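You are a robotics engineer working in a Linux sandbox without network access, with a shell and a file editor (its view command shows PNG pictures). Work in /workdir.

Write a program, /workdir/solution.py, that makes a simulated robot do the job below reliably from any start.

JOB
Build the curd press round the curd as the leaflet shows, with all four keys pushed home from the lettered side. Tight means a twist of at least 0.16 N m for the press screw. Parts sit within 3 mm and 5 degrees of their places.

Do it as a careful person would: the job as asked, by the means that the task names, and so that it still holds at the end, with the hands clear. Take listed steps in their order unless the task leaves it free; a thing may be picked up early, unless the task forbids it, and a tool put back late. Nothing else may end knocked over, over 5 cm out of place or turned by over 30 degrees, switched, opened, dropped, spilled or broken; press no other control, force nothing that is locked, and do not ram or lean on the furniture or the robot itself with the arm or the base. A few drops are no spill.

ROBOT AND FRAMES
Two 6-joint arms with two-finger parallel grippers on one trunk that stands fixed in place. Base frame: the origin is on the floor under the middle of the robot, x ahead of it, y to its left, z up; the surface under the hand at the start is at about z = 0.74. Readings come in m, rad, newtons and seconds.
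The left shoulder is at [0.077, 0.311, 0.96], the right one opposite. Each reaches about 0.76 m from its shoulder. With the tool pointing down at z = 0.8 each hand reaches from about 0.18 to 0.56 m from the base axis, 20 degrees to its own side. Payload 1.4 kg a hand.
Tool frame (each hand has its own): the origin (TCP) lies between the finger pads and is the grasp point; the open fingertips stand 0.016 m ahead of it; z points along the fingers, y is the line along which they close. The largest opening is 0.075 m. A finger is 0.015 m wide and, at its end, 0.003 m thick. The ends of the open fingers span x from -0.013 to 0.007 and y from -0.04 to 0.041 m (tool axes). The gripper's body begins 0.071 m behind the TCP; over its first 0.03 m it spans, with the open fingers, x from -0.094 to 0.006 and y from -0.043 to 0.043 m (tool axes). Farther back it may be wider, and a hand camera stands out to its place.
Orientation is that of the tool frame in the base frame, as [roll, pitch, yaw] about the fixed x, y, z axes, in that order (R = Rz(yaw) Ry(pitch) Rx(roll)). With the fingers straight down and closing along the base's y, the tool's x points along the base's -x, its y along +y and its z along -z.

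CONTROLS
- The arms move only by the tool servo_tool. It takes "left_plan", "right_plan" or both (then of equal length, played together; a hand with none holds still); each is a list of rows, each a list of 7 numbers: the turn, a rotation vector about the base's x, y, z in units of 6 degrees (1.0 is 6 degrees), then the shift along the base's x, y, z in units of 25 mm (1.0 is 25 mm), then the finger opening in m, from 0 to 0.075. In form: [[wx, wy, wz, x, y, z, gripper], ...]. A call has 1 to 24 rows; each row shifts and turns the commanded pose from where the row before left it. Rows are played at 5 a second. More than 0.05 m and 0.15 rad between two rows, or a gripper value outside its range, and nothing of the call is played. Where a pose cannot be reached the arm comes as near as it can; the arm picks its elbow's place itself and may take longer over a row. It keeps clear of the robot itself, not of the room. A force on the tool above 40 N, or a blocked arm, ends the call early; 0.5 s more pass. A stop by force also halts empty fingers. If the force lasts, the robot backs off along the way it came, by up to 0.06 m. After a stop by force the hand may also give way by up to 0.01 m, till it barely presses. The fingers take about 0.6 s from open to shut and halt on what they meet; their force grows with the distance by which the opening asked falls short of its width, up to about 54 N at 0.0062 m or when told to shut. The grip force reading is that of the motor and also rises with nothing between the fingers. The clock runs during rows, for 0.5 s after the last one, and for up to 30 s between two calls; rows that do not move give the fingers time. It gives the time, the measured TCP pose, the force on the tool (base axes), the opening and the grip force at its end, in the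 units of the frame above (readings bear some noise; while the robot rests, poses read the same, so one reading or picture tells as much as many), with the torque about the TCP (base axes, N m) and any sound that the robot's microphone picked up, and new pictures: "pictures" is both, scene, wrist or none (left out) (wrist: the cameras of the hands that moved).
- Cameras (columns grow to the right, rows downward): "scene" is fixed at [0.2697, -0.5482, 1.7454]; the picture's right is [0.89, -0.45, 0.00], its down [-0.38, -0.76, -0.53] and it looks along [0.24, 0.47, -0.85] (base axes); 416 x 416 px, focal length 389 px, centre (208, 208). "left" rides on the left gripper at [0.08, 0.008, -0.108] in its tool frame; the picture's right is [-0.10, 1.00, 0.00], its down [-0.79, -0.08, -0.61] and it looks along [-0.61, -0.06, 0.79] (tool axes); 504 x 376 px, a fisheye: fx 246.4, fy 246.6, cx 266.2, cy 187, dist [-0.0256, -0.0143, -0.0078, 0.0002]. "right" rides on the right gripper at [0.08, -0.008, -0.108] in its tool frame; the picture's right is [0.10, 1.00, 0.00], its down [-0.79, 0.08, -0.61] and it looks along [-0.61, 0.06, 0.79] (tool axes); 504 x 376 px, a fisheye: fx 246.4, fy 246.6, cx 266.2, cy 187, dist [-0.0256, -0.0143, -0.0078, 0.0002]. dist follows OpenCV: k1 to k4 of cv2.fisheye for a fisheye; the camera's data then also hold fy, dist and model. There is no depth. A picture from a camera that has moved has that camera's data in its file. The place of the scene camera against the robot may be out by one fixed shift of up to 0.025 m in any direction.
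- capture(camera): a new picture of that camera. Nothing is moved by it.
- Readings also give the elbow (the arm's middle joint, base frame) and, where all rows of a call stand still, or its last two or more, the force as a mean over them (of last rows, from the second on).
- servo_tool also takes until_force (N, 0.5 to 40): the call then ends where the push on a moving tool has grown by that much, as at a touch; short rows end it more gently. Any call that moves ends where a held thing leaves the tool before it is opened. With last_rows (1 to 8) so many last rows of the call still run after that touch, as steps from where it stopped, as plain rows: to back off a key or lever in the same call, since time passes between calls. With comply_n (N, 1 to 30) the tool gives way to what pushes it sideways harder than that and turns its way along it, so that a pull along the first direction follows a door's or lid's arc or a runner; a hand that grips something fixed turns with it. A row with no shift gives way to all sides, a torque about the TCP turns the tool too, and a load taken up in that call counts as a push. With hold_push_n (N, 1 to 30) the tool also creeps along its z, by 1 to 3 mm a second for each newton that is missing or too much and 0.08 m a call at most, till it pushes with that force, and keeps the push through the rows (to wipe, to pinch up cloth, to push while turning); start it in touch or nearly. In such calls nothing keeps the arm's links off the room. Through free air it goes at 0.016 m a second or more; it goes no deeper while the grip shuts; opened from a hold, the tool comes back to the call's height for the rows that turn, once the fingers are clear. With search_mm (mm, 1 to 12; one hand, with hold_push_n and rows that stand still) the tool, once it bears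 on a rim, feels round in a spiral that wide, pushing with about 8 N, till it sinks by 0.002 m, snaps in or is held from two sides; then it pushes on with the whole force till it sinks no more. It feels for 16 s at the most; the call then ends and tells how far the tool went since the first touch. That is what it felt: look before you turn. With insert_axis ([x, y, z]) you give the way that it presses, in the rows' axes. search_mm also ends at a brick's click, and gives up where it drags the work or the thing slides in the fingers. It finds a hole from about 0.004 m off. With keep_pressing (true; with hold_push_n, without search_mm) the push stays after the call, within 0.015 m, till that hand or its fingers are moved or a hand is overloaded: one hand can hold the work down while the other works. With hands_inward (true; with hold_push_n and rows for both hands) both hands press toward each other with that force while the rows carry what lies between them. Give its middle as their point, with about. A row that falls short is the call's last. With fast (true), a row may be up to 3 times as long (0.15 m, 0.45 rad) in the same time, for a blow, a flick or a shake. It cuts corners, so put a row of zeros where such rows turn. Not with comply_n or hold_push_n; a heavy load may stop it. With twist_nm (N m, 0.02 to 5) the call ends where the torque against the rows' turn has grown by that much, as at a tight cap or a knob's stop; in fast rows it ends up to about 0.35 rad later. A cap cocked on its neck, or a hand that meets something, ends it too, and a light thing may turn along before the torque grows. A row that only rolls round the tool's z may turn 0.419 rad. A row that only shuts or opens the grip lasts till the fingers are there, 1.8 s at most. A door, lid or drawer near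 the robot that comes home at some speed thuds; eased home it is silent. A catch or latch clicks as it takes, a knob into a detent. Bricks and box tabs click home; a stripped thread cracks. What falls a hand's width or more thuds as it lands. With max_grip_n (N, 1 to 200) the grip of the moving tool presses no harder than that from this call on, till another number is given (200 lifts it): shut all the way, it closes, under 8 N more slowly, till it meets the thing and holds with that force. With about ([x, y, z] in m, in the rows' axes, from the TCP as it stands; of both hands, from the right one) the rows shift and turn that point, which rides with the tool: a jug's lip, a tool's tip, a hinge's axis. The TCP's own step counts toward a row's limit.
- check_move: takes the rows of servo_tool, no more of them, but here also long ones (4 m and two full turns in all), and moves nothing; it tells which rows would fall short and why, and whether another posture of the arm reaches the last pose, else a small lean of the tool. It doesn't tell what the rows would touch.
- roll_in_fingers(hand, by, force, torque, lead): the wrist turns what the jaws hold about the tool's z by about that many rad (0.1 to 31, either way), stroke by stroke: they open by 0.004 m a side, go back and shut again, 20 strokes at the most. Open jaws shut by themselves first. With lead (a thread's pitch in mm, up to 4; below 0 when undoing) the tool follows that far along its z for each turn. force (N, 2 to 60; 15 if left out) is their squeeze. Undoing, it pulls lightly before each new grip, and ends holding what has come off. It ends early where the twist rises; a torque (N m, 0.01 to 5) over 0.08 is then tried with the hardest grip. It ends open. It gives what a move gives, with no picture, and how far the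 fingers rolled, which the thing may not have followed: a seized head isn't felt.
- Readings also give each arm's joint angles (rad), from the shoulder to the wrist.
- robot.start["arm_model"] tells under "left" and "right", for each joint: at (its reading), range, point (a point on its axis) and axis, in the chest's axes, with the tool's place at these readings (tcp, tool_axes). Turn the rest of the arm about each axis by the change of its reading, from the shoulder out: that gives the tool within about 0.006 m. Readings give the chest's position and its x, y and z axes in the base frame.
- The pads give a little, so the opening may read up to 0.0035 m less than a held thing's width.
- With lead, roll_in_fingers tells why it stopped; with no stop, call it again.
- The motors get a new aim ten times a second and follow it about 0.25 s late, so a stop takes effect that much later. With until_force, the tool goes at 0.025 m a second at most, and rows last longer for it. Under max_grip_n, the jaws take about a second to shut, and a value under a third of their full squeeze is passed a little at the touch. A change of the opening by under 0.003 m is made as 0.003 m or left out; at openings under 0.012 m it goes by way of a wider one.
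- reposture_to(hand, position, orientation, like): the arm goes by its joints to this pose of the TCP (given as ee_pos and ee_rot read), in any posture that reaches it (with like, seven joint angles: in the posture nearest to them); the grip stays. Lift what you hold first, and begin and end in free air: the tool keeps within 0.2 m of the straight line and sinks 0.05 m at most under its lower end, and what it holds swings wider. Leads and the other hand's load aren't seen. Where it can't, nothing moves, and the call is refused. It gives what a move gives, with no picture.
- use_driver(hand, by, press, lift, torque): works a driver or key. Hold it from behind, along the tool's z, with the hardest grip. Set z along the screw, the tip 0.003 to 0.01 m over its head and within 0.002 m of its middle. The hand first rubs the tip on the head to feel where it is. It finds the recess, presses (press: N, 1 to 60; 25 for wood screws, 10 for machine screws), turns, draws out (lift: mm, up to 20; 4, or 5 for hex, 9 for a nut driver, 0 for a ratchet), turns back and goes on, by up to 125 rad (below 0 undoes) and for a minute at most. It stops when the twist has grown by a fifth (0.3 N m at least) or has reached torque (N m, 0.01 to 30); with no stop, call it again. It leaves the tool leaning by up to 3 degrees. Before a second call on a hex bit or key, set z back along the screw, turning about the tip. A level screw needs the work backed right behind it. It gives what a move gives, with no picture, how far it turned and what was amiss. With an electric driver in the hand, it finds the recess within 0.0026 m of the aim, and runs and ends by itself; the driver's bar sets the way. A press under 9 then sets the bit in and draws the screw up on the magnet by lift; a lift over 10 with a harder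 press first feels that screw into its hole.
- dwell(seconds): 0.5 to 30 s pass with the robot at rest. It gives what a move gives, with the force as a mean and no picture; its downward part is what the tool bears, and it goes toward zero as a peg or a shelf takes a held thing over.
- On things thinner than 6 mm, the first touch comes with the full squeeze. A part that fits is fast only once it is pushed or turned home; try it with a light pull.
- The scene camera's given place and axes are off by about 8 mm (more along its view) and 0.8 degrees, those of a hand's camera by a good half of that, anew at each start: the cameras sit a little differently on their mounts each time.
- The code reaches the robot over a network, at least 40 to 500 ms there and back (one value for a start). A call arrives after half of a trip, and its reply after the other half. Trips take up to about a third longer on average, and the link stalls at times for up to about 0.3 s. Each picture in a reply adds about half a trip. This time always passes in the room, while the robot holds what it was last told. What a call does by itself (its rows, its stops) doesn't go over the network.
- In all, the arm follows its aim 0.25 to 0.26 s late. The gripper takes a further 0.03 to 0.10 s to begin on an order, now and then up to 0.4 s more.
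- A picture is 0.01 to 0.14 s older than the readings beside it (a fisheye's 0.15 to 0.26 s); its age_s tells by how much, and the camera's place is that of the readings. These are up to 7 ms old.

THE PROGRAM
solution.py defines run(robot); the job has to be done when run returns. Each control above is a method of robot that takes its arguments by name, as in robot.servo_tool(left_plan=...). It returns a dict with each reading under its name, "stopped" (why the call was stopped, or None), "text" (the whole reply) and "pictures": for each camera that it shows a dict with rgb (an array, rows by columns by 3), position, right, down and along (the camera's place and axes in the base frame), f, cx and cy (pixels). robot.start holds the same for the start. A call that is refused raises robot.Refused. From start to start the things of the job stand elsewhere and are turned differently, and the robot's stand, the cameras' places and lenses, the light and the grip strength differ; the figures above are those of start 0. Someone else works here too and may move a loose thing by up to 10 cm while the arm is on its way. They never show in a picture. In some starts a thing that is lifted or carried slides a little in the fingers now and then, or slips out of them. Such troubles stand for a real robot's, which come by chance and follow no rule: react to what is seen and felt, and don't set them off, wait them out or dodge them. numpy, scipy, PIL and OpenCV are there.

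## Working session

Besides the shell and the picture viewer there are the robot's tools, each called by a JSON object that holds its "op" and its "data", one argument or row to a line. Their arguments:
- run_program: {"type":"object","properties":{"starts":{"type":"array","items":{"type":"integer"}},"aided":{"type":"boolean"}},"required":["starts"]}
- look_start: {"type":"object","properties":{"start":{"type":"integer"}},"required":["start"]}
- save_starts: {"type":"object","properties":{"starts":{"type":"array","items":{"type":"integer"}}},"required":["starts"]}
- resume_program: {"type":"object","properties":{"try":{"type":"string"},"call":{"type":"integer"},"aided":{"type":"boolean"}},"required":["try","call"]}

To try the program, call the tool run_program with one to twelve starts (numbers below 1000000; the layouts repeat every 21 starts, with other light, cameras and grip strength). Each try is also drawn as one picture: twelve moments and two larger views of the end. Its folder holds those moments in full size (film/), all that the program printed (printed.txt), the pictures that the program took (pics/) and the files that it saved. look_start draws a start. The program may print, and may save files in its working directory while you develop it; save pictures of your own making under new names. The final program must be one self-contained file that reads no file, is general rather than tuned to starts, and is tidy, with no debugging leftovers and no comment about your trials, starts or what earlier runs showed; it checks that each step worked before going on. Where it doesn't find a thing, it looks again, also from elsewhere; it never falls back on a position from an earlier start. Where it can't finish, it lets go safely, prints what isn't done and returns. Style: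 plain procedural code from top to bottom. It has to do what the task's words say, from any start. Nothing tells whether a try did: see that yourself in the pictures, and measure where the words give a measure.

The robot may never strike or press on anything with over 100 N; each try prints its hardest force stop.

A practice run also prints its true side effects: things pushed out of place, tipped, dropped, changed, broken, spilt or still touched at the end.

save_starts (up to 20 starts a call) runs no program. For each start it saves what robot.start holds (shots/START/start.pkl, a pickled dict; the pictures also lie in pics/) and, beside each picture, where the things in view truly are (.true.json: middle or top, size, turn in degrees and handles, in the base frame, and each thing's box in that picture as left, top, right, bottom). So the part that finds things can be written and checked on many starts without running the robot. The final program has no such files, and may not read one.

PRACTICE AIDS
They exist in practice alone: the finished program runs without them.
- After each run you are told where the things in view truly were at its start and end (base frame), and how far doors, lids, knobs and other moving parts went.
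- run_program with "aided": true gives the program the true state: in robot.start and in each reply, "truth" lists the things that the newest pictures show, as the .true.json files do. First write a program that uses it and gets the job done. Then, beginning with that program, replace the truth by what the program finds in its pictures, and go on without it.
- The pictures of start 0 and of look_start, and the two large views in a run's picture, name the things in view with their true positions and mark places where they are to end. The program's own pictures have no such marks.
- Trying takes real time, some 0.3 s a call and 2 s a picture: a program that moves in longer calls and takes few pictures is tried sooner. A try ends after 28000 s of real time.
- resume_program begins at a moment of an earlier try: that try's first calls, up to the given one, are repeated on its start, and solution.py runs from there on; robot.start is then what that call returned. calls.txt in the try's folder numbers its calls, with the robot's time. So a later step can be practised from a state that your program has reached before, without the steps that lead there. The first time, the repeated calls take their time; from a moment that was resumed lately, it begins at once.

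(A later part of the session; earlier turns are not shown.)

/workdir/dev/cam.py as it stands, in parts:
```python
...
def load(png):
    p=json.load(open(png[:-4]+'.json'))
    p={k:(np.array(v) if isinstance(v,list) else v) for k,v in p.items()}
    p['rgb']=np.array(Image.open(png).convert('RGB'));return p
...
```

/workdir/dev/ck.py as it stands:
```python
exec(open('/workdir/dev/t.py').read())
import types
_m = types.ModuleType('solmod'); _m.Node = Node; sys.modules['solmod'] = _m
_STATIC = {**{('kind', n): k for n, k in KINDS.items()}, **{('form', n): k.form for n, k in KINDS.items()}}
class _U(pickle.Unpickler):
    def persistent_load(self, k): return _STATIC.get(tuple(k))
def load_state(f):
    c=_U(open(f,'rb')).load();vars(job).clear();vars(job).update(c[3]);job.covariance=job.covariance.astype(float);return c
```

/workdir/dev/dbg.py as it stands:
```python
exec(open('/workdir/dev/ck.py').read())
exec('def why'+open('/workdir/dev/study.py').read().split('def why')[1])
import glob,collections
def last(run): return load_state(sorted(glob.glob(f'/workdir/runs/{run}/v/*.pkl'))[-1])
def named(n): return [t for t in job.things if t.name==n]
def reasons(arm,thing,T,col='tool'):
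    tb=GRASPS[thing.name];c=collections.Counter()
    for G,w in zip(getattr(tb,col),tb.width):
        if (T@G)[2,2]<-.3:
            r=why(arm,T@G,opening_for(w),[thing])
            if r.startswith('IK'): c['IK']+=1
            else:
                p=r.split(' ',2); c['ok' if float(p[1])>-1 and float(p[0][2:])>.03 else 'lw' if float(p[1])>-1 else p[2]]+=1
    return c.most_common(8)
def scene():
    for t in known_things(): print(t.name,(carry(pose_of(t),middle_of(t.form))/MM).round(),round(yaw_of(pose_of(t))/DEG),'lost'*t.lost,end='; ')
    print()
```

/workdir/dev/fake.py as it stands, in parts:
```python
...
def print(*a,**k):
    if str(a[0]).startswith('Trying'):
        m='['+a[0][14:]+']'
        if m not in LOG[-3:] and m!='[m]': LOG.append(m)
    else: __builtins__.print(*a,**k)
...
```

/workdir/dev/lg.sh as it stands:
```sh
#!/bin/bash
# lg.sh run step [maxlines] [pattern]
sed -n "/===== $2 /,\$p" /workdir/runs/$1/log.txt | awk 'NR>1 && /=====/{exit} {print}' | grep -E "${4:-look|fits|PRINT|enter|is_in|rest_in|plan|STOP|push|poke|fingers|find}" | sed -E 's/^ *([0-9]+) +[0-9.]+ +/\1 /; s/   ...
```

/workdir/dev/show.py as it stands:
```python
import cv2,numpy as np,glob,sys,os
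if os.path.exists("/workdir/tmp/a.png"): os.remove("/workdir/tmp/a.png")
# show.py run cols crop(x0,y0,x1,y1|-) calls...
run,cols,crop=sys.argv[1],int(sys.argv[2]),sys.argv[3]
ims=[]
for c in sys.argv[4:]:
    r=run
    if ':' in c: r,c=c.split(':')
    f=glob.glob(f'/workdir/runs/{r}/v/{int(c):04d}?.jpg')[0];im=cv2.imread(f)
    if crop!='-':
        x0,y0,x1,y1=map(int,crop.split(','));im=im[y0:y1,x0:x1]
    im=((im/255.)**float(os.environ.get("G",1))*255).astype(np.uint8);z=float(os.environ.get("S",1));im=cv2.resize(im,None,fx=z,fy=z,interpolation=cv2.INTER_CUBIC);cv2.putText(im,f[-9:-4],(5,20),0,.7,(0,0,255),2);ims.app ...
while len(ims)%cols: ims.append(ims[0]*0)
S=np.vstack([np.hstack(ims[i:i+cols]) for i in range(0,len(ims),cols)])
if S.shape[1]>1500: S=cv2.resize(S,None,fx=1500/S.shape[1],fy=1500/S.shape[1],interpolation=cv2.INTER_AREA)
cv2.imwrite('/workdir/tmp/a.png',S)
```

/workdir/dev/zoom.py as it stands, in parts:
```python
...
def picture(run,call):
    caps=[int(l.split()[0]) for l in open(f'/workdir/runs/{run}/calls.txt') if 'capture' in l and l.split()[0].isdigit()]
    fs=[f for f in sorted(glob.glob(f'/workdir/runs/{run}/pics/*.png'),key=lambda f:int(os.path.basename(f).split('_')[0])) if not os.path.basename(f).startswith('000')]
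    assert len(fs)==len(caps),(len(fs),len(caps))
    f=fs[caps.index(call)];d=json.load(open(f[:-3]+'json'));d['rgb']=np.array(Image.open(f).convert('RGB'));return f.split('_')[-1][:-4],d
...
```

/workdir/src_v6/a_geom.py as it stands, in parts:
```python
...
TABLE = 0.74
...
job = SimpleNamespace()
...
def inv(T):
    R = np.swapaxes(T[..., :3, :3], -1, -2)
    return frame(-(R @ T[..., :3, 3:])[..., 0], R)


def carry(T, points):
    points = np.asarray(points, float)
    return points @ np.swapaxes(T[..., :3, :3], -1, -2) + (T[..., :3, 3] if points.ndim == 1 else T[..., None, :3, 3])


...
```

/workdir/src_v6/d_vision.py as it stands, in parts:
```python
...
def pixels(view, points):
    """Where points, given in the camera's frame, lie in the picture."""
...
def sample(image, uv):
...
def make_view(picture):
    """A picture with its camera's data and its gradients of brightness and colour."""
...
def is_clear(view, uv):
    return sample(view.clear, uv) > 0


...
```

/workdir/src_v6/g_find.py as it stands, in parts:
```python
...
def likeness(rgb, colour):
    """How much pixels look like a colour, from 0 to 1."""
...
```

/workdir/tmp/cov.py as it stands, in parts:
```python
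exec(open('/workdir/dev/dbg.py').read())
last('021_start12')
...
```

```bash
cd /workdir && cat > tmp/edge.py <<'E'
exec(open('/workdir/dev/dbg.py').read())
import json
from PIL import Image
ims=[]
for run in sorted(glob.glob('/workdir/runs/026_start*')):
    load_state(sorted(glob.glob(run+'/v/*.pkl'))[0])
    kept=[n for n in job.nodes if n.parent is None and not hasattr(n,'name')][2:10]
    pics=sorted(glob.glob(run+'/pics/*.png'))[3:11]
    grid=np.stack(np.meshgrid(np.arange(0.1,0.9,0.004),np.arange(-0.8,0.8,0.004),[TABLE]),-1)[:,:,0]
    green=0
    for n,f in zip(kept,pics):
        d=json.load(open(f[:-4]+'.json'));d['rgb']=np.array(Image.open(f).convert('RGB'))
        v=make_view(d);v.pose=n.local
        uv=pixels(v,carry(inv(v.pose),grid))
        green=green+((likeness(sample(v.rgb,uv),'green')>0.7)&is_clear(v,uv))
    bare=cv2.morphologyEx((green>=2).astype(np.uint8),cv2.MORPH_OPEN,np.ones((5,5)))>0
    p=grid[bare];print(run[-7:],p.min(0),p.max(0))
    im=np.dstack([bare*200,np.minimum(green*50,255),0*green]).astype(np.uint8)
    cv2.rectangle(im,(int((.29-.1)/.004),int((.8-.56)/.004)),(int((.62-.1)/.004),int((.8+.56)/.004)),(0,0,255),1);cv2.putText(im,run[-2:],(2,15),0,.5,(255,255,255))
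    ims.append(im)
cv2.imwrite('/workdir/tmp/a.png',np.vstack([np.hstack(ims[:6]),np.hstack(ims[6:])]))
E
python3 tmp/edge.py
```

```text
_start0 [ 0.216 -0.568  0.74 ] [0.896 0.66  0.74 ]
_start1 [ 0.28  -0.516  0.74 ] [0.896 0.684 0.74 ]
start23 [ 0.28  -0.676  0.74 ] [0.896 0.532 0.74 ]
start27 [ 0.272 -0.66   0.74 ] [0.896 0.568 0.74 ]
start29 [ 0.232 -0.624  0.74 ] [0.896 0.608 0.74 ]
start30 [ 0.284 -0.612  0.74 ] [0.896 0.588 0.74 ]
start35 [ 0.276 -0.568  0.74 ] [0.896 0.796 0.74 ]
start39 [ 0.336 -0.512  0.74 ] [0.896 0.688 0.74 ]
_start4 [ 0.28 -0.62  0.74] [0.896 0.584 0.74 ]
start40 [ 0.228 -0.62   0.74 ] [0.896 0.596 0.74 ]
_start5 [ 0.28  -0.664  0.74 ] [0.896 0.556 0.74 ]
_start7 [ 0.228 -0.568  0.74 ] [0.896 0.632 0.74 ]
```

View /workdir/tmp/a.png

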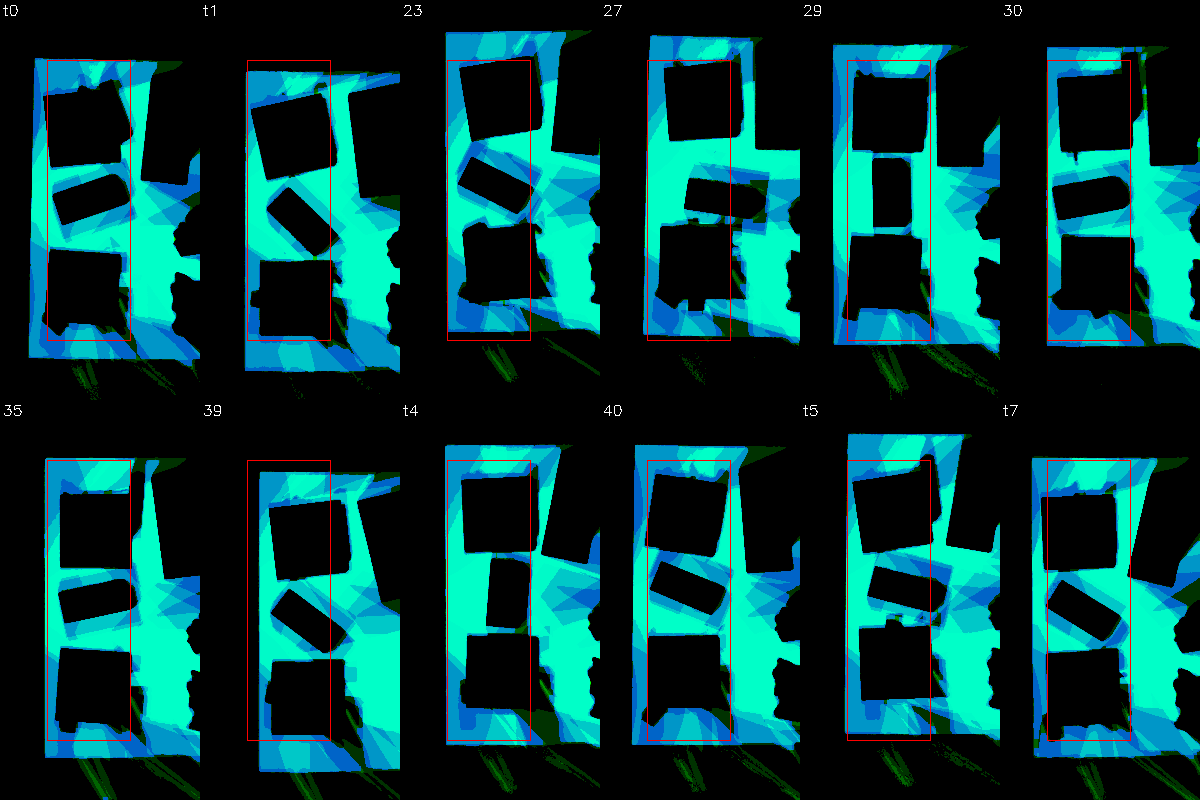

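```bash
cd /workdir && for r in runs/02[36]_start*; do echo -n "$r: "; awk '/===== 3 curd/{f=1} /===== 4/{f=0} f' $r/log.txt | grep -E "move l|fingers l" | awk '{ if ($3=="fingers") printf "[%s F%s] ", $7,$9; else printf "%s ", $NF}' | cut -c1-260; echo; done
```

```text
runs/023_start10: 63.0 63.0 63.0 63.0 63.0 63.0 [53.5 F3.1] 48.2 48.2 48.2 48.2 48.2 48.2 48.2 48.2 48.2 48.2 48.2 [63.0 F0.2] 63.0 75.0 75.0 75.0 75.0 

runs/023_start11: 63.1 63.1 63.1 63.1 [48.1 F8.8] 47.3 47.3 47.3 [63.3 F0.1] 63.3 

runs/023_start12: 63.0 63.0 63.0 63.0 63.0 [49.0 F3.2] 49.0 49.0 49.0 [63.0 F0.1] 63.0 

runs/023_start13: 63.0 63.0 63.0 63.0 [47.8 F6.2] 47.5 47.5 47.5 [63.5 F0.1] 63.5 

runs/023_start14: 62.9 62.9 62.9 [51.6 F1.8] 48.1 48.1 48.1 [63.2 F0.1] 63.2 

runs/023_start15: 62.8 62.8 62.8 [48.5 F6.0] 47.9 47.9 47.9 47.9 47.9 [63.0 F0.0] 63.0 

runs/023_start16: 62.9 62.9 62.9 [47.3 F5.2] 47.3 47.3 47.3 47.3 [63.2 F0.0] 63.2 

runs/023_start17: 63.0 63.0 63.0 [49.0 F3.4] 49.0 49.0 49.0 [62.9 F0.0] 62.9 

runs/023_start18: 63.1 63.1 63.1 [50.7 F1.5] 47.4 47.4 47.4 [63.4 F0.1] 63.4 

runs/023_start2: 62.9 62.9 62.9 62.9 [50.5 F2.4] 47.4 47.4 47.4 [63.2 F0.1] 63.2 

runs/023_start3: 62.9 62.9 62.9 [51.5 F2.7] 46.5 46.4 46.4 46.5 46.5 46.5 46.5 46.5 [63.5 F0.1] 63.5 75.0 63.1 63.1 63.1 [47.9 F7.9] 47.1 47.1 47.1 47.1 [63.3 F0.1] 63.3 

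runs/023_start6: 63.0 63.0 63.0 [50.4 F1.8] 47.3 47.3 47.3 [63.3 F0.1] 63.3 75.0 

runs/026_start0: 63.2 63.2 63.2 [50.7 F2.0] 46.9 46.9 46.9 [62.9 F0.1] 62.9 75.1 61.9 61.9 61.9 61.9 [50.7 F1.7] 47.3 47.3 47.3 47.3 [63.2 F0.0] 63.2 

runs/026_start1: 63.0 63.0 63.0 63.0 [50.6 F1.6] 47.4 47.4 47.4 [63.4 F0.2] 63.4 

runs/026_start23: 63.1 63.1 63.1 63.1 [47.9 F6.2] 47.4 47.4 47.4 47.4 47.4 47.4 [63.4 F0.0] 63.4 

runs/026_start27: 62.9 62.9 62.9 [50.5 F1.9] 47.3 47.2 47.2 47.2 [63.3 F0.2] 63.3 

runs/026_start29: 63.2 63.2 63.2 63.2 [47.9 F6.4] 47.5 47.5 47.5 47.5 [63.5 F0.1] 63.5 

runs/026_start30: 62.9 62.9 62.9 [48.3 F5.1] 48.1 48.1 48.1 48.1 48.1 [62.9 F0.0] 62.9 

runs/026_start35: 63.0 63.0 63.0 [48.8 F2.9] 43.9 43.9 43.9 43.9 40.9 37.0 37.3 37.3 38.9 38.9 38.9 38.9 38.9 38.9 38.9 38.9 38.9 [62.7 F0.1] 62.7 74.9 61.7 61.7 61.7 61.7 [41.3 F2.2] [63.4 F0.1] 63.4 74.9 74.9 74.9 74.9 74.9 74.9 74.9 74.9 74.9 74.9 74.9 74.9 74.9 74.9 74.9 74

runs/026_start39: 62.9 62.9 62.9 [49.0 F2.8] 49.0 49.0 49.0 [62.9 F0.1] 62.9 

runs/026_start4: 63.4 63.4 63.4 [48.0 F5.6] 47.7 47.7 47.7 47.7 47.7 [62.7 F0.0] 62.7 74.6 

runs/026_start40: 63.4 63.4 63.4 [48.0 F5.5] 47.7 47.7 47.7 [62.7 F0.2] 62.7 

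runs/026_start5: 62.9 62.9 62.9 [48.5 F4.9] 48.1 48.1 48.1 [62.9 F0.0] 62.9 

runs/026_start7: 63.4 63.4 63.4 74.9 63.0 63.0 63.0 63.0 [49.2 F2.5] 49.2 48.8 48.8 48.8 48.8 [63.0 F0.0] 63.0 74.9 63.4 63.4 63.4 [47.9 F5.5] 47.5 47.5 47.5 47.5 [63.4 F0.2] 63.4 
```

```bash
cd /workdir && W=175 dev/lg.sh 026_start35 3 45
```

```text
100 plan curd left -0.0 direct pt [0. 0. 20.] lean 7 skew 0 seat [430. -0. 793.]
102 look l curd 0.71/320/3 d1.2,1.4 T d[3. 1. -2.] tilt 0 yaw -87.0
104 look l curd 0.73/297/1 d0.2,0.2 T d[3. 1. -1.] tilt 0 yaw -87.0
106 fingers l 0.0 -> 48.8 F 2.9 moved [0.4 0.2 -0.6]
110 plan curd left -0.0 direct pt [0.08 0. 20.03] lean 7 skew 0 seat [430. -0. 793.]
113 look l base 0.88/854/2 d0.8,0.1 T [2.4 -1.5 28.5] est [1.3 -1.3 53.7] tilt 0 yaw 180.0
114 look r base 0.78/1168/0 d0.3,0.1 T [2.4 -1.5 28.5] est [1.3 -1.4 53.7] tilt 0 yaw 180.0
116 look l base 0.89/897/4 d0.9,0.1 T [2.4 -1.5 28.5] est [1.7 -1.3 53.5] tilt 0 yaw 180.0
117 look r base 0.77/1168/1 d0.1,0.1 | plate! 0.44/298/1 d0.0,0.0 T [2.4 -1.5 28.5] est [1.7 -1.3 53.5] tilt 0 yaw 180.0
119 look l base 0.88/900/1 d0.4,0.1 T [2.4 -1.5 28.5] est [1.5 -1.3 52.8] tilt 0 yaw 180.0
120 look r base 0.77/1174/1 d0.1,0.0 | plate! 0.43/296/1 d0.0,0.0 T [2.4 -1.5 28.5] est [1.5 -1.3 52.8] tilt 0 yaw 180.0
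122 look l base 0.88/900/1 d0.5,0.1 T [2.4 -1.5 28.5] est [1.6 -1.3 52.7] tilt 0 yaw 180.0
123 look r base 0.77/1170/0 d0.0,0.0 | plate! 0.43/296/1 d0.0,0.0 T [2.4 -1.5 28.5] est [1.6 -1.3 52.7] tilt 0 yaw 180.0
125 rest_in 2 foot [6.9 -6.2 -11.3] rot [-0.8 -1.1 0.2] toe [6.9 -6.2 -11.3] F [0. 0. -2.6]
127 PRINT Trying again: the left arm is held up
127 plan curd left -0.0 direct pt [0.08 0. 20.03] lean 5 skew 0 seat [430. -0. 793.]
129 PRINT Trying again: the left arm is held up
129 plan curd left -0.0 direct pt [0.08 0. 20.03] lean 4 skew 0 seat [430. -0. 793.]
133 look l base 0.81/1127/5 d1.4,0.2 T [-5.4 0.5 47.5] est [-1.5 0.7 34.5] tilt 0 yaw 180.0
134 look r base 0.78/1155/1 d0.5,0.1 T [-5.4 0.5 47.5] est [-1.5 0.7 34.5] tilt 0 yaw 180.0
136 look l base 0.81/1041/2 d0.4,0.1 T [-4.2 -0.2 45.5] est [-0.3 0.3 33.] tilt 0 yaw 180.0
137 look r base 0.79/1151/1 d0.2,0.0 T [-4.2 -0.2 45.5] est [-0.3 0.3 33.] tilt 0 yaw 180.0
139 look l base 0.86/945/1 d0.6,0.1 T [-2.9 -1. 49.5] est [1. -0.3 37.3] tilt 0 yaw 180.0
140 look r base 0.77/1147/1 d0.1,0.0 T [-2.9 -1. 49.5] est [1. -0.3 37.3] tilt 0 yaw 180.0
142 rest_in 2 foot [-4.1 3.7 -11.7] rot [1. 1.2 0.1] toe [-4.1 3.7 -11.7] F [0. 0. -2.6]
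145 look l base 0.83/1027/1 d0.3,0.0 T [-4.7 1.7 47.5] est [-0.5 1.7 35.4] tilt 1 yaw 180.0
146 look r base 0.79/1142/0 d0.1,0.0 T [-4.7 1.7 47.5] est [-0.5 1.7 35.4] tilt 1 yaw 180.0
148 push 1 foot [0.6 -0.4 2.5] rot [0. -0.1 -0.] toe [0.6 -0.4 2.5] F [0. 0. 0.]
149 push 7 foot [-2.1 0.1 -4.] rot [0.3 0.3 0.1] toe [-2.1 0.1 -4.] F [-0. 0. -1.5]
150 rest_in 2 foot [-4.9 1.8 -11.5] rot [0.8 1.1 0.1] toe [-4.9 1.8 -11.5] F [0. 0. -2.6]
154 look l base 0.83/1046/1 d0.4,0.0 T [-5.1 -0.5 48.5] est [-1.1 -0.4 36.] tilt 1 yaw 180.0
155 look r base 0.84/1091/1 d0.3,0.1 T [-5.1 -0.5 48.5] est [-1.1 -0.4 36.] tilt 1 yaw 180.0
157 push 1 foot [1.5 -0.2 3.6] rot [-0.1 -0.4 0.2] toe [1.5 -0.2 3.6] F [0. 0. 0.]
158 push 7 foot [-1.5 1.8 -3.8] rot [0.2 0.1 -0.1] toe [-1.5 1.8 -3.8] F [-0. 0. -1.5]
159 rest_in 2 foot [-2.9 3.1 -7.6] rot [0.7 0.8 -0.1] toe [-2.9 3.1 -7.6] F [0. 0. -2.6]
162 look l base 0.86/943/2 d0.7,0.0 T [-3.9 -1.2 51.5] est [0.2 -0.7 38.8] tilt 1 yaw 180.0
163 look r base 0.84/1093/1 d0.2,0.1 T [-3.9 -1.2 51.5] est [0.2 -0.7 38.7] tilt 1 yaw 180.0
165 push 1 foot [-2.2 -1.3 -1.3] rot [0.2 -0. -0.] toe [-2.2 -1.3 -1.3] F [0. 0. 0.]
166 rest_in 2 foot [-5. 0.1 -10.2] rot [0.6 0.8 -0.1] toe [-5. 0.1 -10.2] F [0. 0. -2.6]
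169 look l base 0.87/949/2 d0.6,0.0 T [-1.7 -1.7 49.5] est [2.1 -1.4 37.3] tilt 1 yaw 180.0
170 look r base 0.80/1164/0 d0.2,0.0 T [-1.7 -1.7 49.5] est [2.1 -1.4 37.3] tilt 1 yaw 180.0
172 rest_in 2 foot [-1.6 3. -10.1] rot [0.7 0.7 -0.1] toe [-1.6 3. -10.1] F [0. 0. -2.6]
173 fingers l 63.0 -> 62.7 F 0.1 moved [2.3 -1.2 5.7]
175 look l base 0.87/1177/2 d0.8,0.1 | curd 0.50/283/14 d7.3,1.6 T [-5.2 3.7 28.5] est [-0. 7.3 23.4] tilt 0 yaw 180.0
176 look r base 0.83/1146/1 d0.2,0.0 | plate! 0.45/171/1 d0.0,0.0 | curd 0.53/157/23 d10.1,2.8 T [-5.2 3.7 28.5] est [-7.3 13.8 26.] tilt 0 yaw 180.0
```

```bash
cd /workdir && awk '$1>=105 && $1<=131' runs/026_start35/log.txt | cut -c1-170; ls runs/026_start35/v | awk -F'[lr.]' '$1>=104 && $1<=120' | tr '\n' ' '; G=.8 python3 dev/show.py 026_start35 2 - 104 113 114 133
```

```text
 105  259.9 move l at [357. 457. 782.] len 20 err [-0.9 -0.1  0.6] w 63.0
 106  261.7 fingers l 0.0 -> 48.8 F 2.9 moved [ 0.4  0.2 -0.6]
 107  264.1 move l at [359. 459. 808.] len 25 err [1.4 2.2 1.2] w 43.9
 108  265.8 move l at [359. 458. 808.] len 3 err [1.1 1.6 1.6] w 43.9
 109  267.4 move l at [358. 457. 808.] len 3 err [0.4 0.2 1.8] w 43.9
 110  269.1 move l at [357. 456. 808.] len 2 err [-0.4 -0.8  1.5] w 43.9
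 110  269.1 plan curd left -0.0 direct pt [ 0.08  0.   20.03] lean 7 skew 0 seat [430.  -0. 793.]
 110  269.1 CHECKPOINT put
 111  275.5 move l at [428.  -0. 849.] len 463 err [-0.9 -0.4  5.7] w 40.9
 112  279.0 move r at [ 394. -122.  824.] len 72 err [-0.4  2.3 -0.2] w 74.9
 113  279.0 look l base 0.88/854/2 d0.8,0.1 T [ 2.4 -1.5 28.5] est [ 1.3 -1.3 53.7] tilt 0 yaw 180.0
 113  279.0    in hand [ 2.2  0.  29.9] [ 0. -0.  0.]
 114  279.0 look r base 0.78/1168/0 d0.3,0.1 T [ 2.4 -1.5 28.5] est [ 1.3 -1.4 53.7] tilt 0 yaw 180.0
 115  283.5 move l at [431.  -2. 849.] len 16 err [ 2.  -1.5 16. ] w 37.0
 116  283.5 look l base 0.89/897/4 d0.9,0.1 T [ 2.4 -1.5 28.5] est [ 1.7 -1.3 53.5] tilt 0 yaw 180.0
 116  283.5    in hand [ 2.2  0.  29.9] [ 0. -0.  0.]
 117  283.5 look r base 0.77/1168/1 d0.1,0.1 | plate! 0.44/298/1 d0.0,0.0 T [ 2.4 -1.5 28.5] est [ 1.7 -1.3 53.5] tilt 0 yaw 180.0
 118  288.5 move l at [430.  -1. 848.] len 16 err [ 1.  -1.2 14.4] w 37.3
 119  288.5 look l base 0.88/900/1 d0.4,0.1 T [ 2.4 -1.5 28.5] est [ 1.5 -1.3 52.8] tilt 0 yaw 180.0
 119  288.5    in hand [ 2.2  0.  29.9] [ 0. -0.  0.]
 120  288.5 look r base 0.77/1174/1 d0.1,0.0 | plate! 0.43/296/1 d0.0,0.0 T [ 2.4 -1.5 28.5] est [ 1.5 -1.3 52.8] tilt 0 yaw 180.0
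 121  292.6 move l at [430.  -1. 848.] len 15 err [ 1.3 -1.2 14.4] w 37.3
 122  292.6 look l base 0.88/900/1 d0.5,0.1 T [ 2.4 -1.5 28.5] est [ 1.6 -1.3 52.7] tilt 0 yaw 180.0
 122  292.6    in hand [ 2.2  0.  29.9] [ 0. -0.  0.]
 123  292.6 look r base 0.77/1170/0 d0.0,0.0 | plate! 0.43/296/1 d0.0,0.0 T [ 2.4 -1.5 28.5] est [ 1.6 -1.3 52.7] tilt 0 yaw 180.0
 124  297.6   set_toe 2 foot [ 4.7 -4.5  1.2] rot [-1.1 -0.9  0.2] toe [ 4.7 -4.5  1.2] F [0. 0. 0.]
 125  299.9   rest_in 2 foot [  6.9  -6.2 -11.3] rot [-0.8 -1.1  0.2] toe [  6.9  -6.2 -11.3] F [ 0.   0.  -2.6]
 126  303.1   insert 2 foot [  5.5  -6.9 -12. ] rot [-0.7 -0.3  0.1] toe [  5.5  -6.9 -12. ] F [0. 0. 0.]
 127  305.0 move l at [430.  -3. 808.] len 24 err [  1.   -3.1 -25.3] w 38.9
 127  305.0 PRINT Trying again: the left arm is held up
 127  305.0 plan curd left -0.0 direct pt [ 0.08  0.   20.03] lean 5 skew 0 seat [430.  -0. 793.]
 127  305.0 CHECKPOINT put
 128  308.9 move r at [ 292. -450.  999.] len 388 err [ 2.2 -0.  -1.3] w 74.9
 129  310.9 move l at [424.   3. 816.] len 35 err [ -4.3   3.4 -27.6] w 38.9
 129  310.9 PRINT Trying again: the left arm is held up
 129  310.9 plan curd left -0.0 direct pt [ 0.08  0.   20.03] lean 4 skew 0 seat [430.  -0. 793.]
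 129  310.9 CHECKPOINT put
 130  312.8 move l at [426.   1. 828.] len 28 err [ -2.4   1.6 -15.6] w 38.9
0104.pkl 0104l.jpg 0113.pkl 0113l.jpg 0114.pkl 0114r.jpg 0116.pkl 0116l.jpg 0117.pkl 0117r.jpg 0119.pkl 0119l.jpg 0120.pkl 0120r.jpg 
```

View /workdir/tmp/a.png

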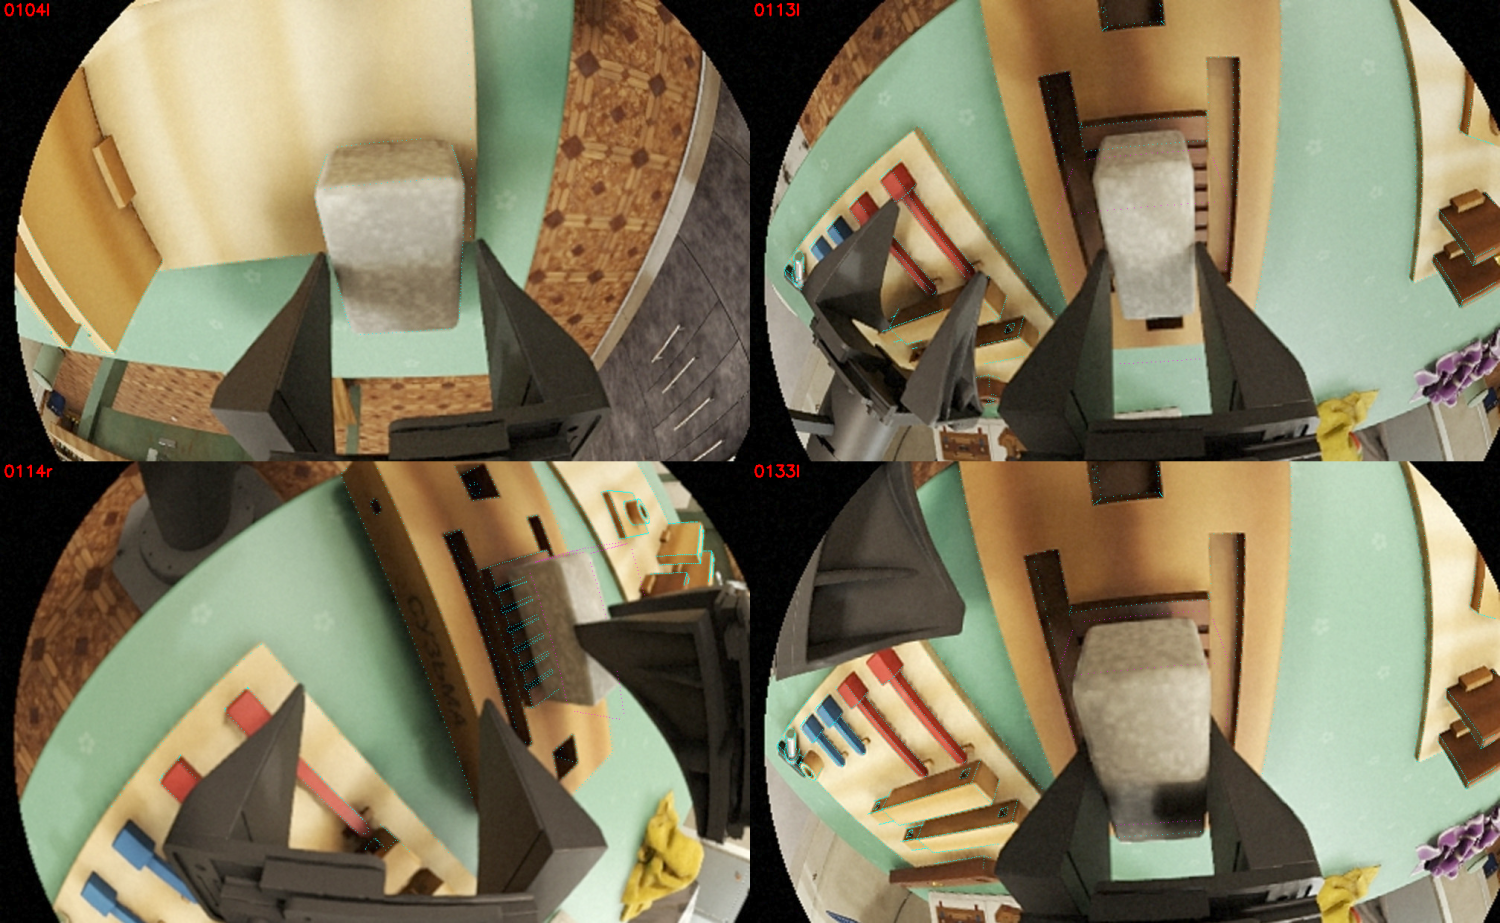

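```bash
cd /workdir && ls -d runs/*/ | wc -l; for r in runs/0*_start*; do n=$(grep -c "=====" $r/log.txt 2>/dev/null); s=$(grep -E "slipped" $r/log.txt 2>/dev/null | awk '{printf "%s:%s%s ", $1,$7,$8}'); [ -n "$s" ] && echo "$r steps=$n $s"; done; echo; for k in 017 018 019 020 021 022 023 026; do echo -n "$k: "; cat runs/${k}_start*/log.txt 2>/dev/null | grep -c "fingers . 0.0 ->" ; done
```

```text
120
runs/017_start11 steps=9 67:curdslipped 
runs/017_start3 steps=17 319:uprightslipped 
runs/017_start7 steps=17 293:followerslipped 
runs/021_start14 steps=18 22:baseslipped 
runs/021_start15 steps=13 107:sideboard 
runs/021_start17 steps=17 576:screwslipped 
runs/022_start10 steps=8 211:endboard 
runs/023_start10 steps=22 576:beamslipped 691:screwslipped 
runs/023_start14 steps=17 594:screwslipped 
runs/023_start15 steps=25 60:plateslipped 
runs/023_start6 steps=22 191:endboard 242:followerslipped 
runs/026_start1 steps=27 62:plateslipped 
runs/026_start27 steps=17 306:padslipped 630:screwslipped 
runs/026_start39 steps=27 133:sideboard 

017: 94
018: 0
019: 0
020: 0
021: 202
022: 44
023: 231
026: 423
```

```bash
cd /workdir && for r in runs/0*_start*; do grep -q slipped $r/log.txt && { echo "## $r"; grep -vE "in hand|CHECKPOINT" $r/log.txt | grep -B6 -A4 "slipped" | grep -E "fingers . 0.0|move|slipped|STOP|find|enter|push|toe" | cut -c1-135; }; done 2>/dev/null | head -150
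```

```text
## runs/017_start11
  63  153.9 move l at [336. 401. 794.] len 25 err [-0.4 -1.7  0.1] w 63.1
  65  156.2 move l at [338. 402. 776.] len 17 err [-1.1 -1.1 -0.8] w 63.1
  66  157.5 fingers l 0.0 -> 53.2 F 5.2 moved [0.7 1.3 0.8]
  67  159.3 STOPPED stopped in row 3 (left hand): the held thing left the tool; the commanded pose is now the measured one
  67  159.3 move l at [337. 405. 794.] len 25 err [-1.3  1.5 -7.1] w 46.5
  67  159.3 PRINT Trying again: the curd slipped out of the fingers
  68  164.4 move l at [363. 331. 993.] len 211 err [2.7 1.  3. ] w 74.6
  69  164.4 find curd True 0.61 [340. 404. 769.]
## runs/017_start3
 315  689.8 move r at [ 489. -337.  786.] len 27 err [-0.1 -0.6  1.6] w 35.0
 317  692.5 move r at [ 489. -326.  771.] len 19 err [-1.1 -0.2 -0.6] w 35.0
 318  693.7 fingers r 0.0 -> 25.3 F 58.2 moved [0.4 0.5 0.2]
 319  695.5 STOPPED stopped in row 5 (right hand): the held thing left the tool; the commanded pose is now the measured one
 319  695.5 move r at [ 489. -325.  797.] len 25 err [-0.1  0.4  0.8] w 0.0
 319  695.5 PRINT Trying again: the upright slipped out of the fingers
 320  699.3 move l at [292. 450. 996.] len 476 err [ 1.9  0.2 -3.9] w 27.4
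 321  704.4 move r at [ 420. -149. 1001.] len 277 err [0.1 0.8 0.6] w 74.9
 322  704.4 find upright False 0.36 False
## runs/017_start7
 290  542.4 move l at [407. 258. 806.] len 25 err [-1.1  0.2 -1.7] w 31.0
 292  546.3 move r at [ 291. -450. 1000.] len 380 err [ 1.2 -0.4 -0.2] w 74.9
 293  548.3 STOPPED stopped in row 5 (left hand): the held thing left the tool; the commanded pose is now the measured one
 293  548.3 move l at [411. 241. 837.] len 276 err [-12.  242.3 -62.6] w 0.0
 293  548.3 PRINT Trying again: the follower slipped out of the fingers
 294  551.0 move l at [419. 149. 999.] len 187 err [-1.2 -0.9 -1.1] w 74.6
 295  551.0 find follower False 0.34 False
 296  555.4 move l at [359. 330. 991.] len 190 err [-1.   0.4  1.3] w 74.6
## runs/021_start14
  18   69.8 move l at [467.   6. 811.] len 26 err [-0.5 -0.1  2.1] w 69.0
  20   72.9 move l at [470.   6. 791.] len 19 err [-0.5  0.6 -0.3] w 69.0
  21   74.7 fingers l 0.0 -> 60.0 F 60.2 moved [ 0.2 -0.3  0.1]
  22   77.1 STOPPED stopped in row 6 (left hand): the held thing left the tool; the commanded pose is now the measured one
  22   77.1 move l at [490.  -9. 865.] len 25 err [ 19.6 -14.5  49.2] w 0.0
  22   77.1 PRINT Trying again: the base slipped out of the fingers
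  23   80.5 move r at [ 395. -154.  988.] len 313 err [ 1.5  1.4 -2.1] w 75.1
  24   80.5 find base True 0.7 [482.   1. 765.]
## runs/021_start15
 104  215.5 move l at [534. 353. 831.] len 21 err [-1.6 -1.  -0.8] w 23.3
 105  216.9 move l at [536. 353. 832.] len 2 err [ 0.  -0.4 -0.3] w 23.3
 106  217.9 fingers l 0.0 -> 13.2 F 51.1 moved [0.3 0.1 0.1]
 107  219.3 STOPPED stopped in row 5 (left hand): the held thing left the tool; the commanded pose is now the measured one
 107  219.3 move l at [537. 354. 860.] len 25 err [1.4 0.4 2.6] w 0.0
 107  219.3 PRINT Trying again: the side board slipped out of the fingers
 108  222.8 move l at [508. 306. 988.] len 140 err [-0.6 -0.2 -0.8] w 75.0
 109  222.8 find side board True 0.7 [535. 353. 787.]
## runs/021_start17
 573 1345.1 fingers r 0.0 -> 14.6 F 55.2 moved [-0.3  0.1  0.3]
 574 1347.0 move r at [ 380. -530.  792.] len 25 err [ 0.2  0.5 -2.4] w 14.6
 576 1357.3 STOPPED stopped in row 4 (right hand): the held thing left the tool; the commanded pose is now the measured one
 576 1357.3 move r at [ 413. -501.  814.] len 196 err [ -97.2 -117.9   20.8] w 0.0
 576 1357.3 PRINT Trying again: the screw slipped out of the fingers
 577 1360.3 move r at [ 493. -382.  971.] len 215 err [ 0.3 -0.4 -2. ] w 75.0
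 578 1360.3 find screw False 0.0 False
 579 1366.9 move r at [ 349. -329. 1000.] len 158 err [1.2 0.1 1.1] w 75.0
## runs/022_start10
 208  430.2 move l at [538. 194. 821.] len 21 err [ 1.3 -0.4  1.8] w 19.3
 209  431.8 move l at [537. 194. 819.] len 2 err [0.4 0.2 0.3] w 19.3
 210  432.9 fingers l 0.0 -> 9.0 F 54.6 moved [-0.1  0.1 -0.1]
 211  434.5 STOPPED stopped in row 5 (left hand): the held thing left the tool; the commanded pose is now the measured one
 211  434.5 move l at [538. 194. 843.] len 25 err [ 0.6 -0.  -1.3] w 0.0
 211  434.5 PRINT Trying again: the end board slipped out of the fingers
 212  439.5 move l at [402. 123. 995.] len 216 err [-1.5 -0.8 -2.3] w 75.0
 213  439.5 find end board False 0.43 False
 214  444.8 move l at [498. 398. 987.] len 290 err [-0.7  1.5  0.8] w 75.0
## runs/023_start10
 572 1283.5 move r at [ 586. -336.  772.] len 2 err [-0.  -0.9 -1.6] w 54.9
 573 1285.0 move r at [ 585. -336.  772.] len 2 err [-0.7 -0.4 -1.6] w 54.9
 574 1286.6 move r at [ 588. -335.  776.] len 2 err [2.  0.5 2.5] w 54.9
 575 1288.2 fingers r 0.0 -> 39.5 F 54.6 moved [-0.8  0.7  1.1]
 576 1290.4 STOPPED stopped in row 5 (right hand): the held thing left the tool; the commanded pose is now the measured one
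 576 1290.4 move r at [ 588. -333.  797.] len 25 err [ 0.4  1.  -5.1] w 0.0
 576 1290.4 PRINT Trying again: the beam slipped out of the fingers
 577 1294.5 move r at [ 484. -325.  979.] len 210 err [ 0.7  0.3 -0.2] w 75.0
 578 1294.5 find beam True 0.68 [ 589. -338.  761.]
 688 1587.8 fingers r 0.0 -> 55.2 F 54.4 moved [-0.  -0.2  0.1]
 689 1589.6 move r at [ 348. -455.  794.] len 25 err [ 0.  -0.5  0.2] w 55.2
 691 1603.4 STOPPED stopped in row 7 (right hand): the held thing left the tool; the commanded pose is now the measured one
 691 1603.4 move r at [ 439. -395.  819.] len 296 err [ -99.  -167.2   28.1] w 0.0
 691 1603.4 PRINT Trying again: the screw slipped out of the fingers
 692 1606.3 move r at [ 508. -372.  973.] len 171 err [ 0.  -1.9  0. ] w 75.0
 693 1606.3 find screw False 0.0 False
 694 1614.1 move r at [ 339. -372.  998.] len 173 err [ 1.9 -0.2 -1.1] w 75.0
## runs/023_start14
 589 1505.0 move r at [411.  -0. 973.] len 10 err [ 1.2 -0.5  0.4] w 57.1
 592 1513.6   set_toe 2 foot [-0.1  0.9 12.9] rot [0.3 7.8 0.3] toe [-0.1  1.  12. ] F [-0.  -0.  -0.8]
 593 1516.9   enter 2 foot [3.5 1.8 6.2] rot [0.5 7.1 0.7] toe [3.5 1.8 5.4] F [ 1.1  0.  -1. ]
 594 1519.2 STOPPED stopped in row 6 (right hand): the held thing left the tool; the commanded pose is now the measured one
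 594 1519.2 PRINT Trying again: the screw slipped out of the fingers
 595 1522.2 move r at [ 417. -136.  997.] len 144 err [-3.6 20.4 -4.7] w 74.5
 596 1524.4 move r at [ 401. -111.  999.] len 18 err [-2.3 13.1  1.9] w 74.5
## runs/023_start15
  57  123.5 move l at [467. 372. 795.] len 25 err [-0.2  0.5 -2.6] w 56.1
  59  128.1 move r at [ 287. -448.  999.] len 422 err [-3.2  1.7 -0.6] w 75.0
  60  130.0 STOPPED stopped in row 5 (left hand): the held thing left the tool; the commanded pose is now the measured one
  60  130.0 move l at [485. 335. 867.] len 375 err [ 64.2 332.8  40.7] w 0.0
  60  130.0 PRINT Trying again: the plate slipped out of the fingers
  61  133.5 move l at [497. 395. 986.] len 135 err [-2.  -2.  -0.7] w 75.0
  62  133.5 find plate True 0.69 [471. 371. 756.]
## runs/023_start6
 188  417.7 move l at [593. 145. 820.] len 19 err [1.2 0.5 1.4] w 24.9
 189  419.4 move l at [593. 144. 819.] len 2 err [0.9 0.1 0.9] w 24.9
 190  420.6 fingers l 0.0 -> 9.2 F 56.7 moved [-2.1 -0.1 -1.5]
 191  422.9 STOPPED stopped in row 5 (left hand): the held thing left the tool; the commanded pose is now the measured one
 191  422.9 move l at [594. 142. 846.] len 25 err [ 3.3 -2.   3.5] w 0.0
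 191  422.9 PRINT Trying again: the end board slipped out of the fingers
 192  427.6 move l at [ 421.  156. 1001.] len 233 err [ 0.3  0.1 -0.8] w 74.8
 193  427.6 find end board False 0.54 False
 194  433.1 move l at [487. 323. 980.] len 180 err [-0.7  0.6 -0.6] w 74.8
 238  541.7 move l at [444. 111. 802.] len 30 err [ 0.6 -0.1  1.3] w 40.9
 240  544.7 move l at [442. 109. 783.] len 19 err [0.7 0.1 0.7] w 40.9
 241  546.0 fingers l 0.0 -> 31.1 F 56.8 moved [ 0.   0.3 -0.1]
 242  547.9 STOPPED stopped in row 5 (left hand): the held thing left the tool; the commanded pose is now the measured one
 242  547.9 move l at [441. 109. 807.] len 25 err [-0.6 -0.4 -1.4] w 0.0
 242  547.9 PRINT Trying again: the follower slipped out of the fingers
 243  551.9 move l at [402. 123. 994.] len 195 err [-1.4 -0.7 -3.9] w 75.0
 244  551.9 find follower True 0.56 [445. 107. 767.]
## runs/026_start1
  58  135.3 move l at [398. 473. 771.] len 2 err [-0.  -0.1 -1.5] w 65.9
  59  136.9 fingers l 0.0 -> 55.8 F 59.2 moved [-0.9  0.8  1.2]
  60  139.1 STOPPED stopped in row 5 (left hand): the held thing left the tool; the commanded pose is now the measured one
  61  140.4 fingers l 66.0 -> 66.2 F 0.0 moved [0. 0. 0.]
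  62  142.5 move l at [397. 470. 841.] len 45 err [-1.1  0.3 -2.1] w 66.2
  62  142.5 move l at [397. 470. 841.] len 25 err [-0.3 -3.8 43.4] w 66.2
  62  142.5 PRINT Trying again: the plate slipped out of the fingers
  63  144.5 move l at [395. 499. 856.] len 33 err [-0.1  0.4  0.4] w 75.0
  64  144.5 find plate True 0.65 [398. 475. 756.]
## runs/026_start27
 304  678.3 STOPPED stopped in row 5 (left hand): the held thing left the tool; the commanded pose is now the measured one
 305  679.4 fingers l 27.0 -> 26.9 F 0.1 moved [1.3 0.1 2.5]
 306  681.5 move l at [585. 191. 865.] len 45 err [ 1.6 -0.3  0.8] w 26.9
 306  681.5 move l at [585. 191. 865.] len 178 err [131.3   2.7  72.9] w 26.9
 306  681.5 PRINT Trying again: the pad slipped out of the fingers
 307  684.2 move l at [629. 180. 887.] len 49 err [ 0.5 -0.2  2.7] w 74.7
 309  688.6 move l at [ 399.  119. 1006.] len 268 err [ 0.9 -0.4 -0.5] w 74.7
 628 1349.7 STOPPED stopped in row 11 (right hand): the held thing left the tool; the commanded pose is now the measured one
 629 1350.8 fingers r 23.0 -> 23.0 F 0.1 moved [ 0.2  0.4 -0.4]
 630 1352.9 move r at [ 477. -256.  976.] len 45 err [-0.7 -0.5 -2.8] w 23.0
 630 1352.9 move r at [ 477. -256.  976.] len 505 err [  66.5 -239.8  -14.2] w 23.0
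 630 1352.9 PRINT Trying again: the screw slipped out of the fingers
 631 1355.3 move r at [ 491. -231.  896.] len 86 err [1.2 0.7 1.4] w 75.0
 633 1359.0 move r at [ 452. -310.  982.] len 124 err [-0.6 -0.7 -0.7] w 75.0
## runs/026_start39
 129  305.4 move l at [632. 449. 829.] len 19 err [0.1 0.7 1.2] w 35.3
 130  308.4 fingers l 0.0 -> 17.3 F 5.7 moved [-3.3  0.7 -2.4]
 131  310.2 STOPPED stopped in row 5 (left hand): the held thing left the tool; the commanded pose is now the measured one
 132  311.4 fingers l 23.0 -> 22.8 F 0.1 moved [-0.6 -0.7 -2. ]
 133  313.7 move l at [617. 446. 890.] len 45 err [-1.7  1.4 -4. ] w 22.8
 133  313.7 move l at [617. 446. 890.] len 25 err [-12.1  -4.   38.4] w 22.8
 133  313.7 PRINT Trying again: the side board slipped out of the fingers
```

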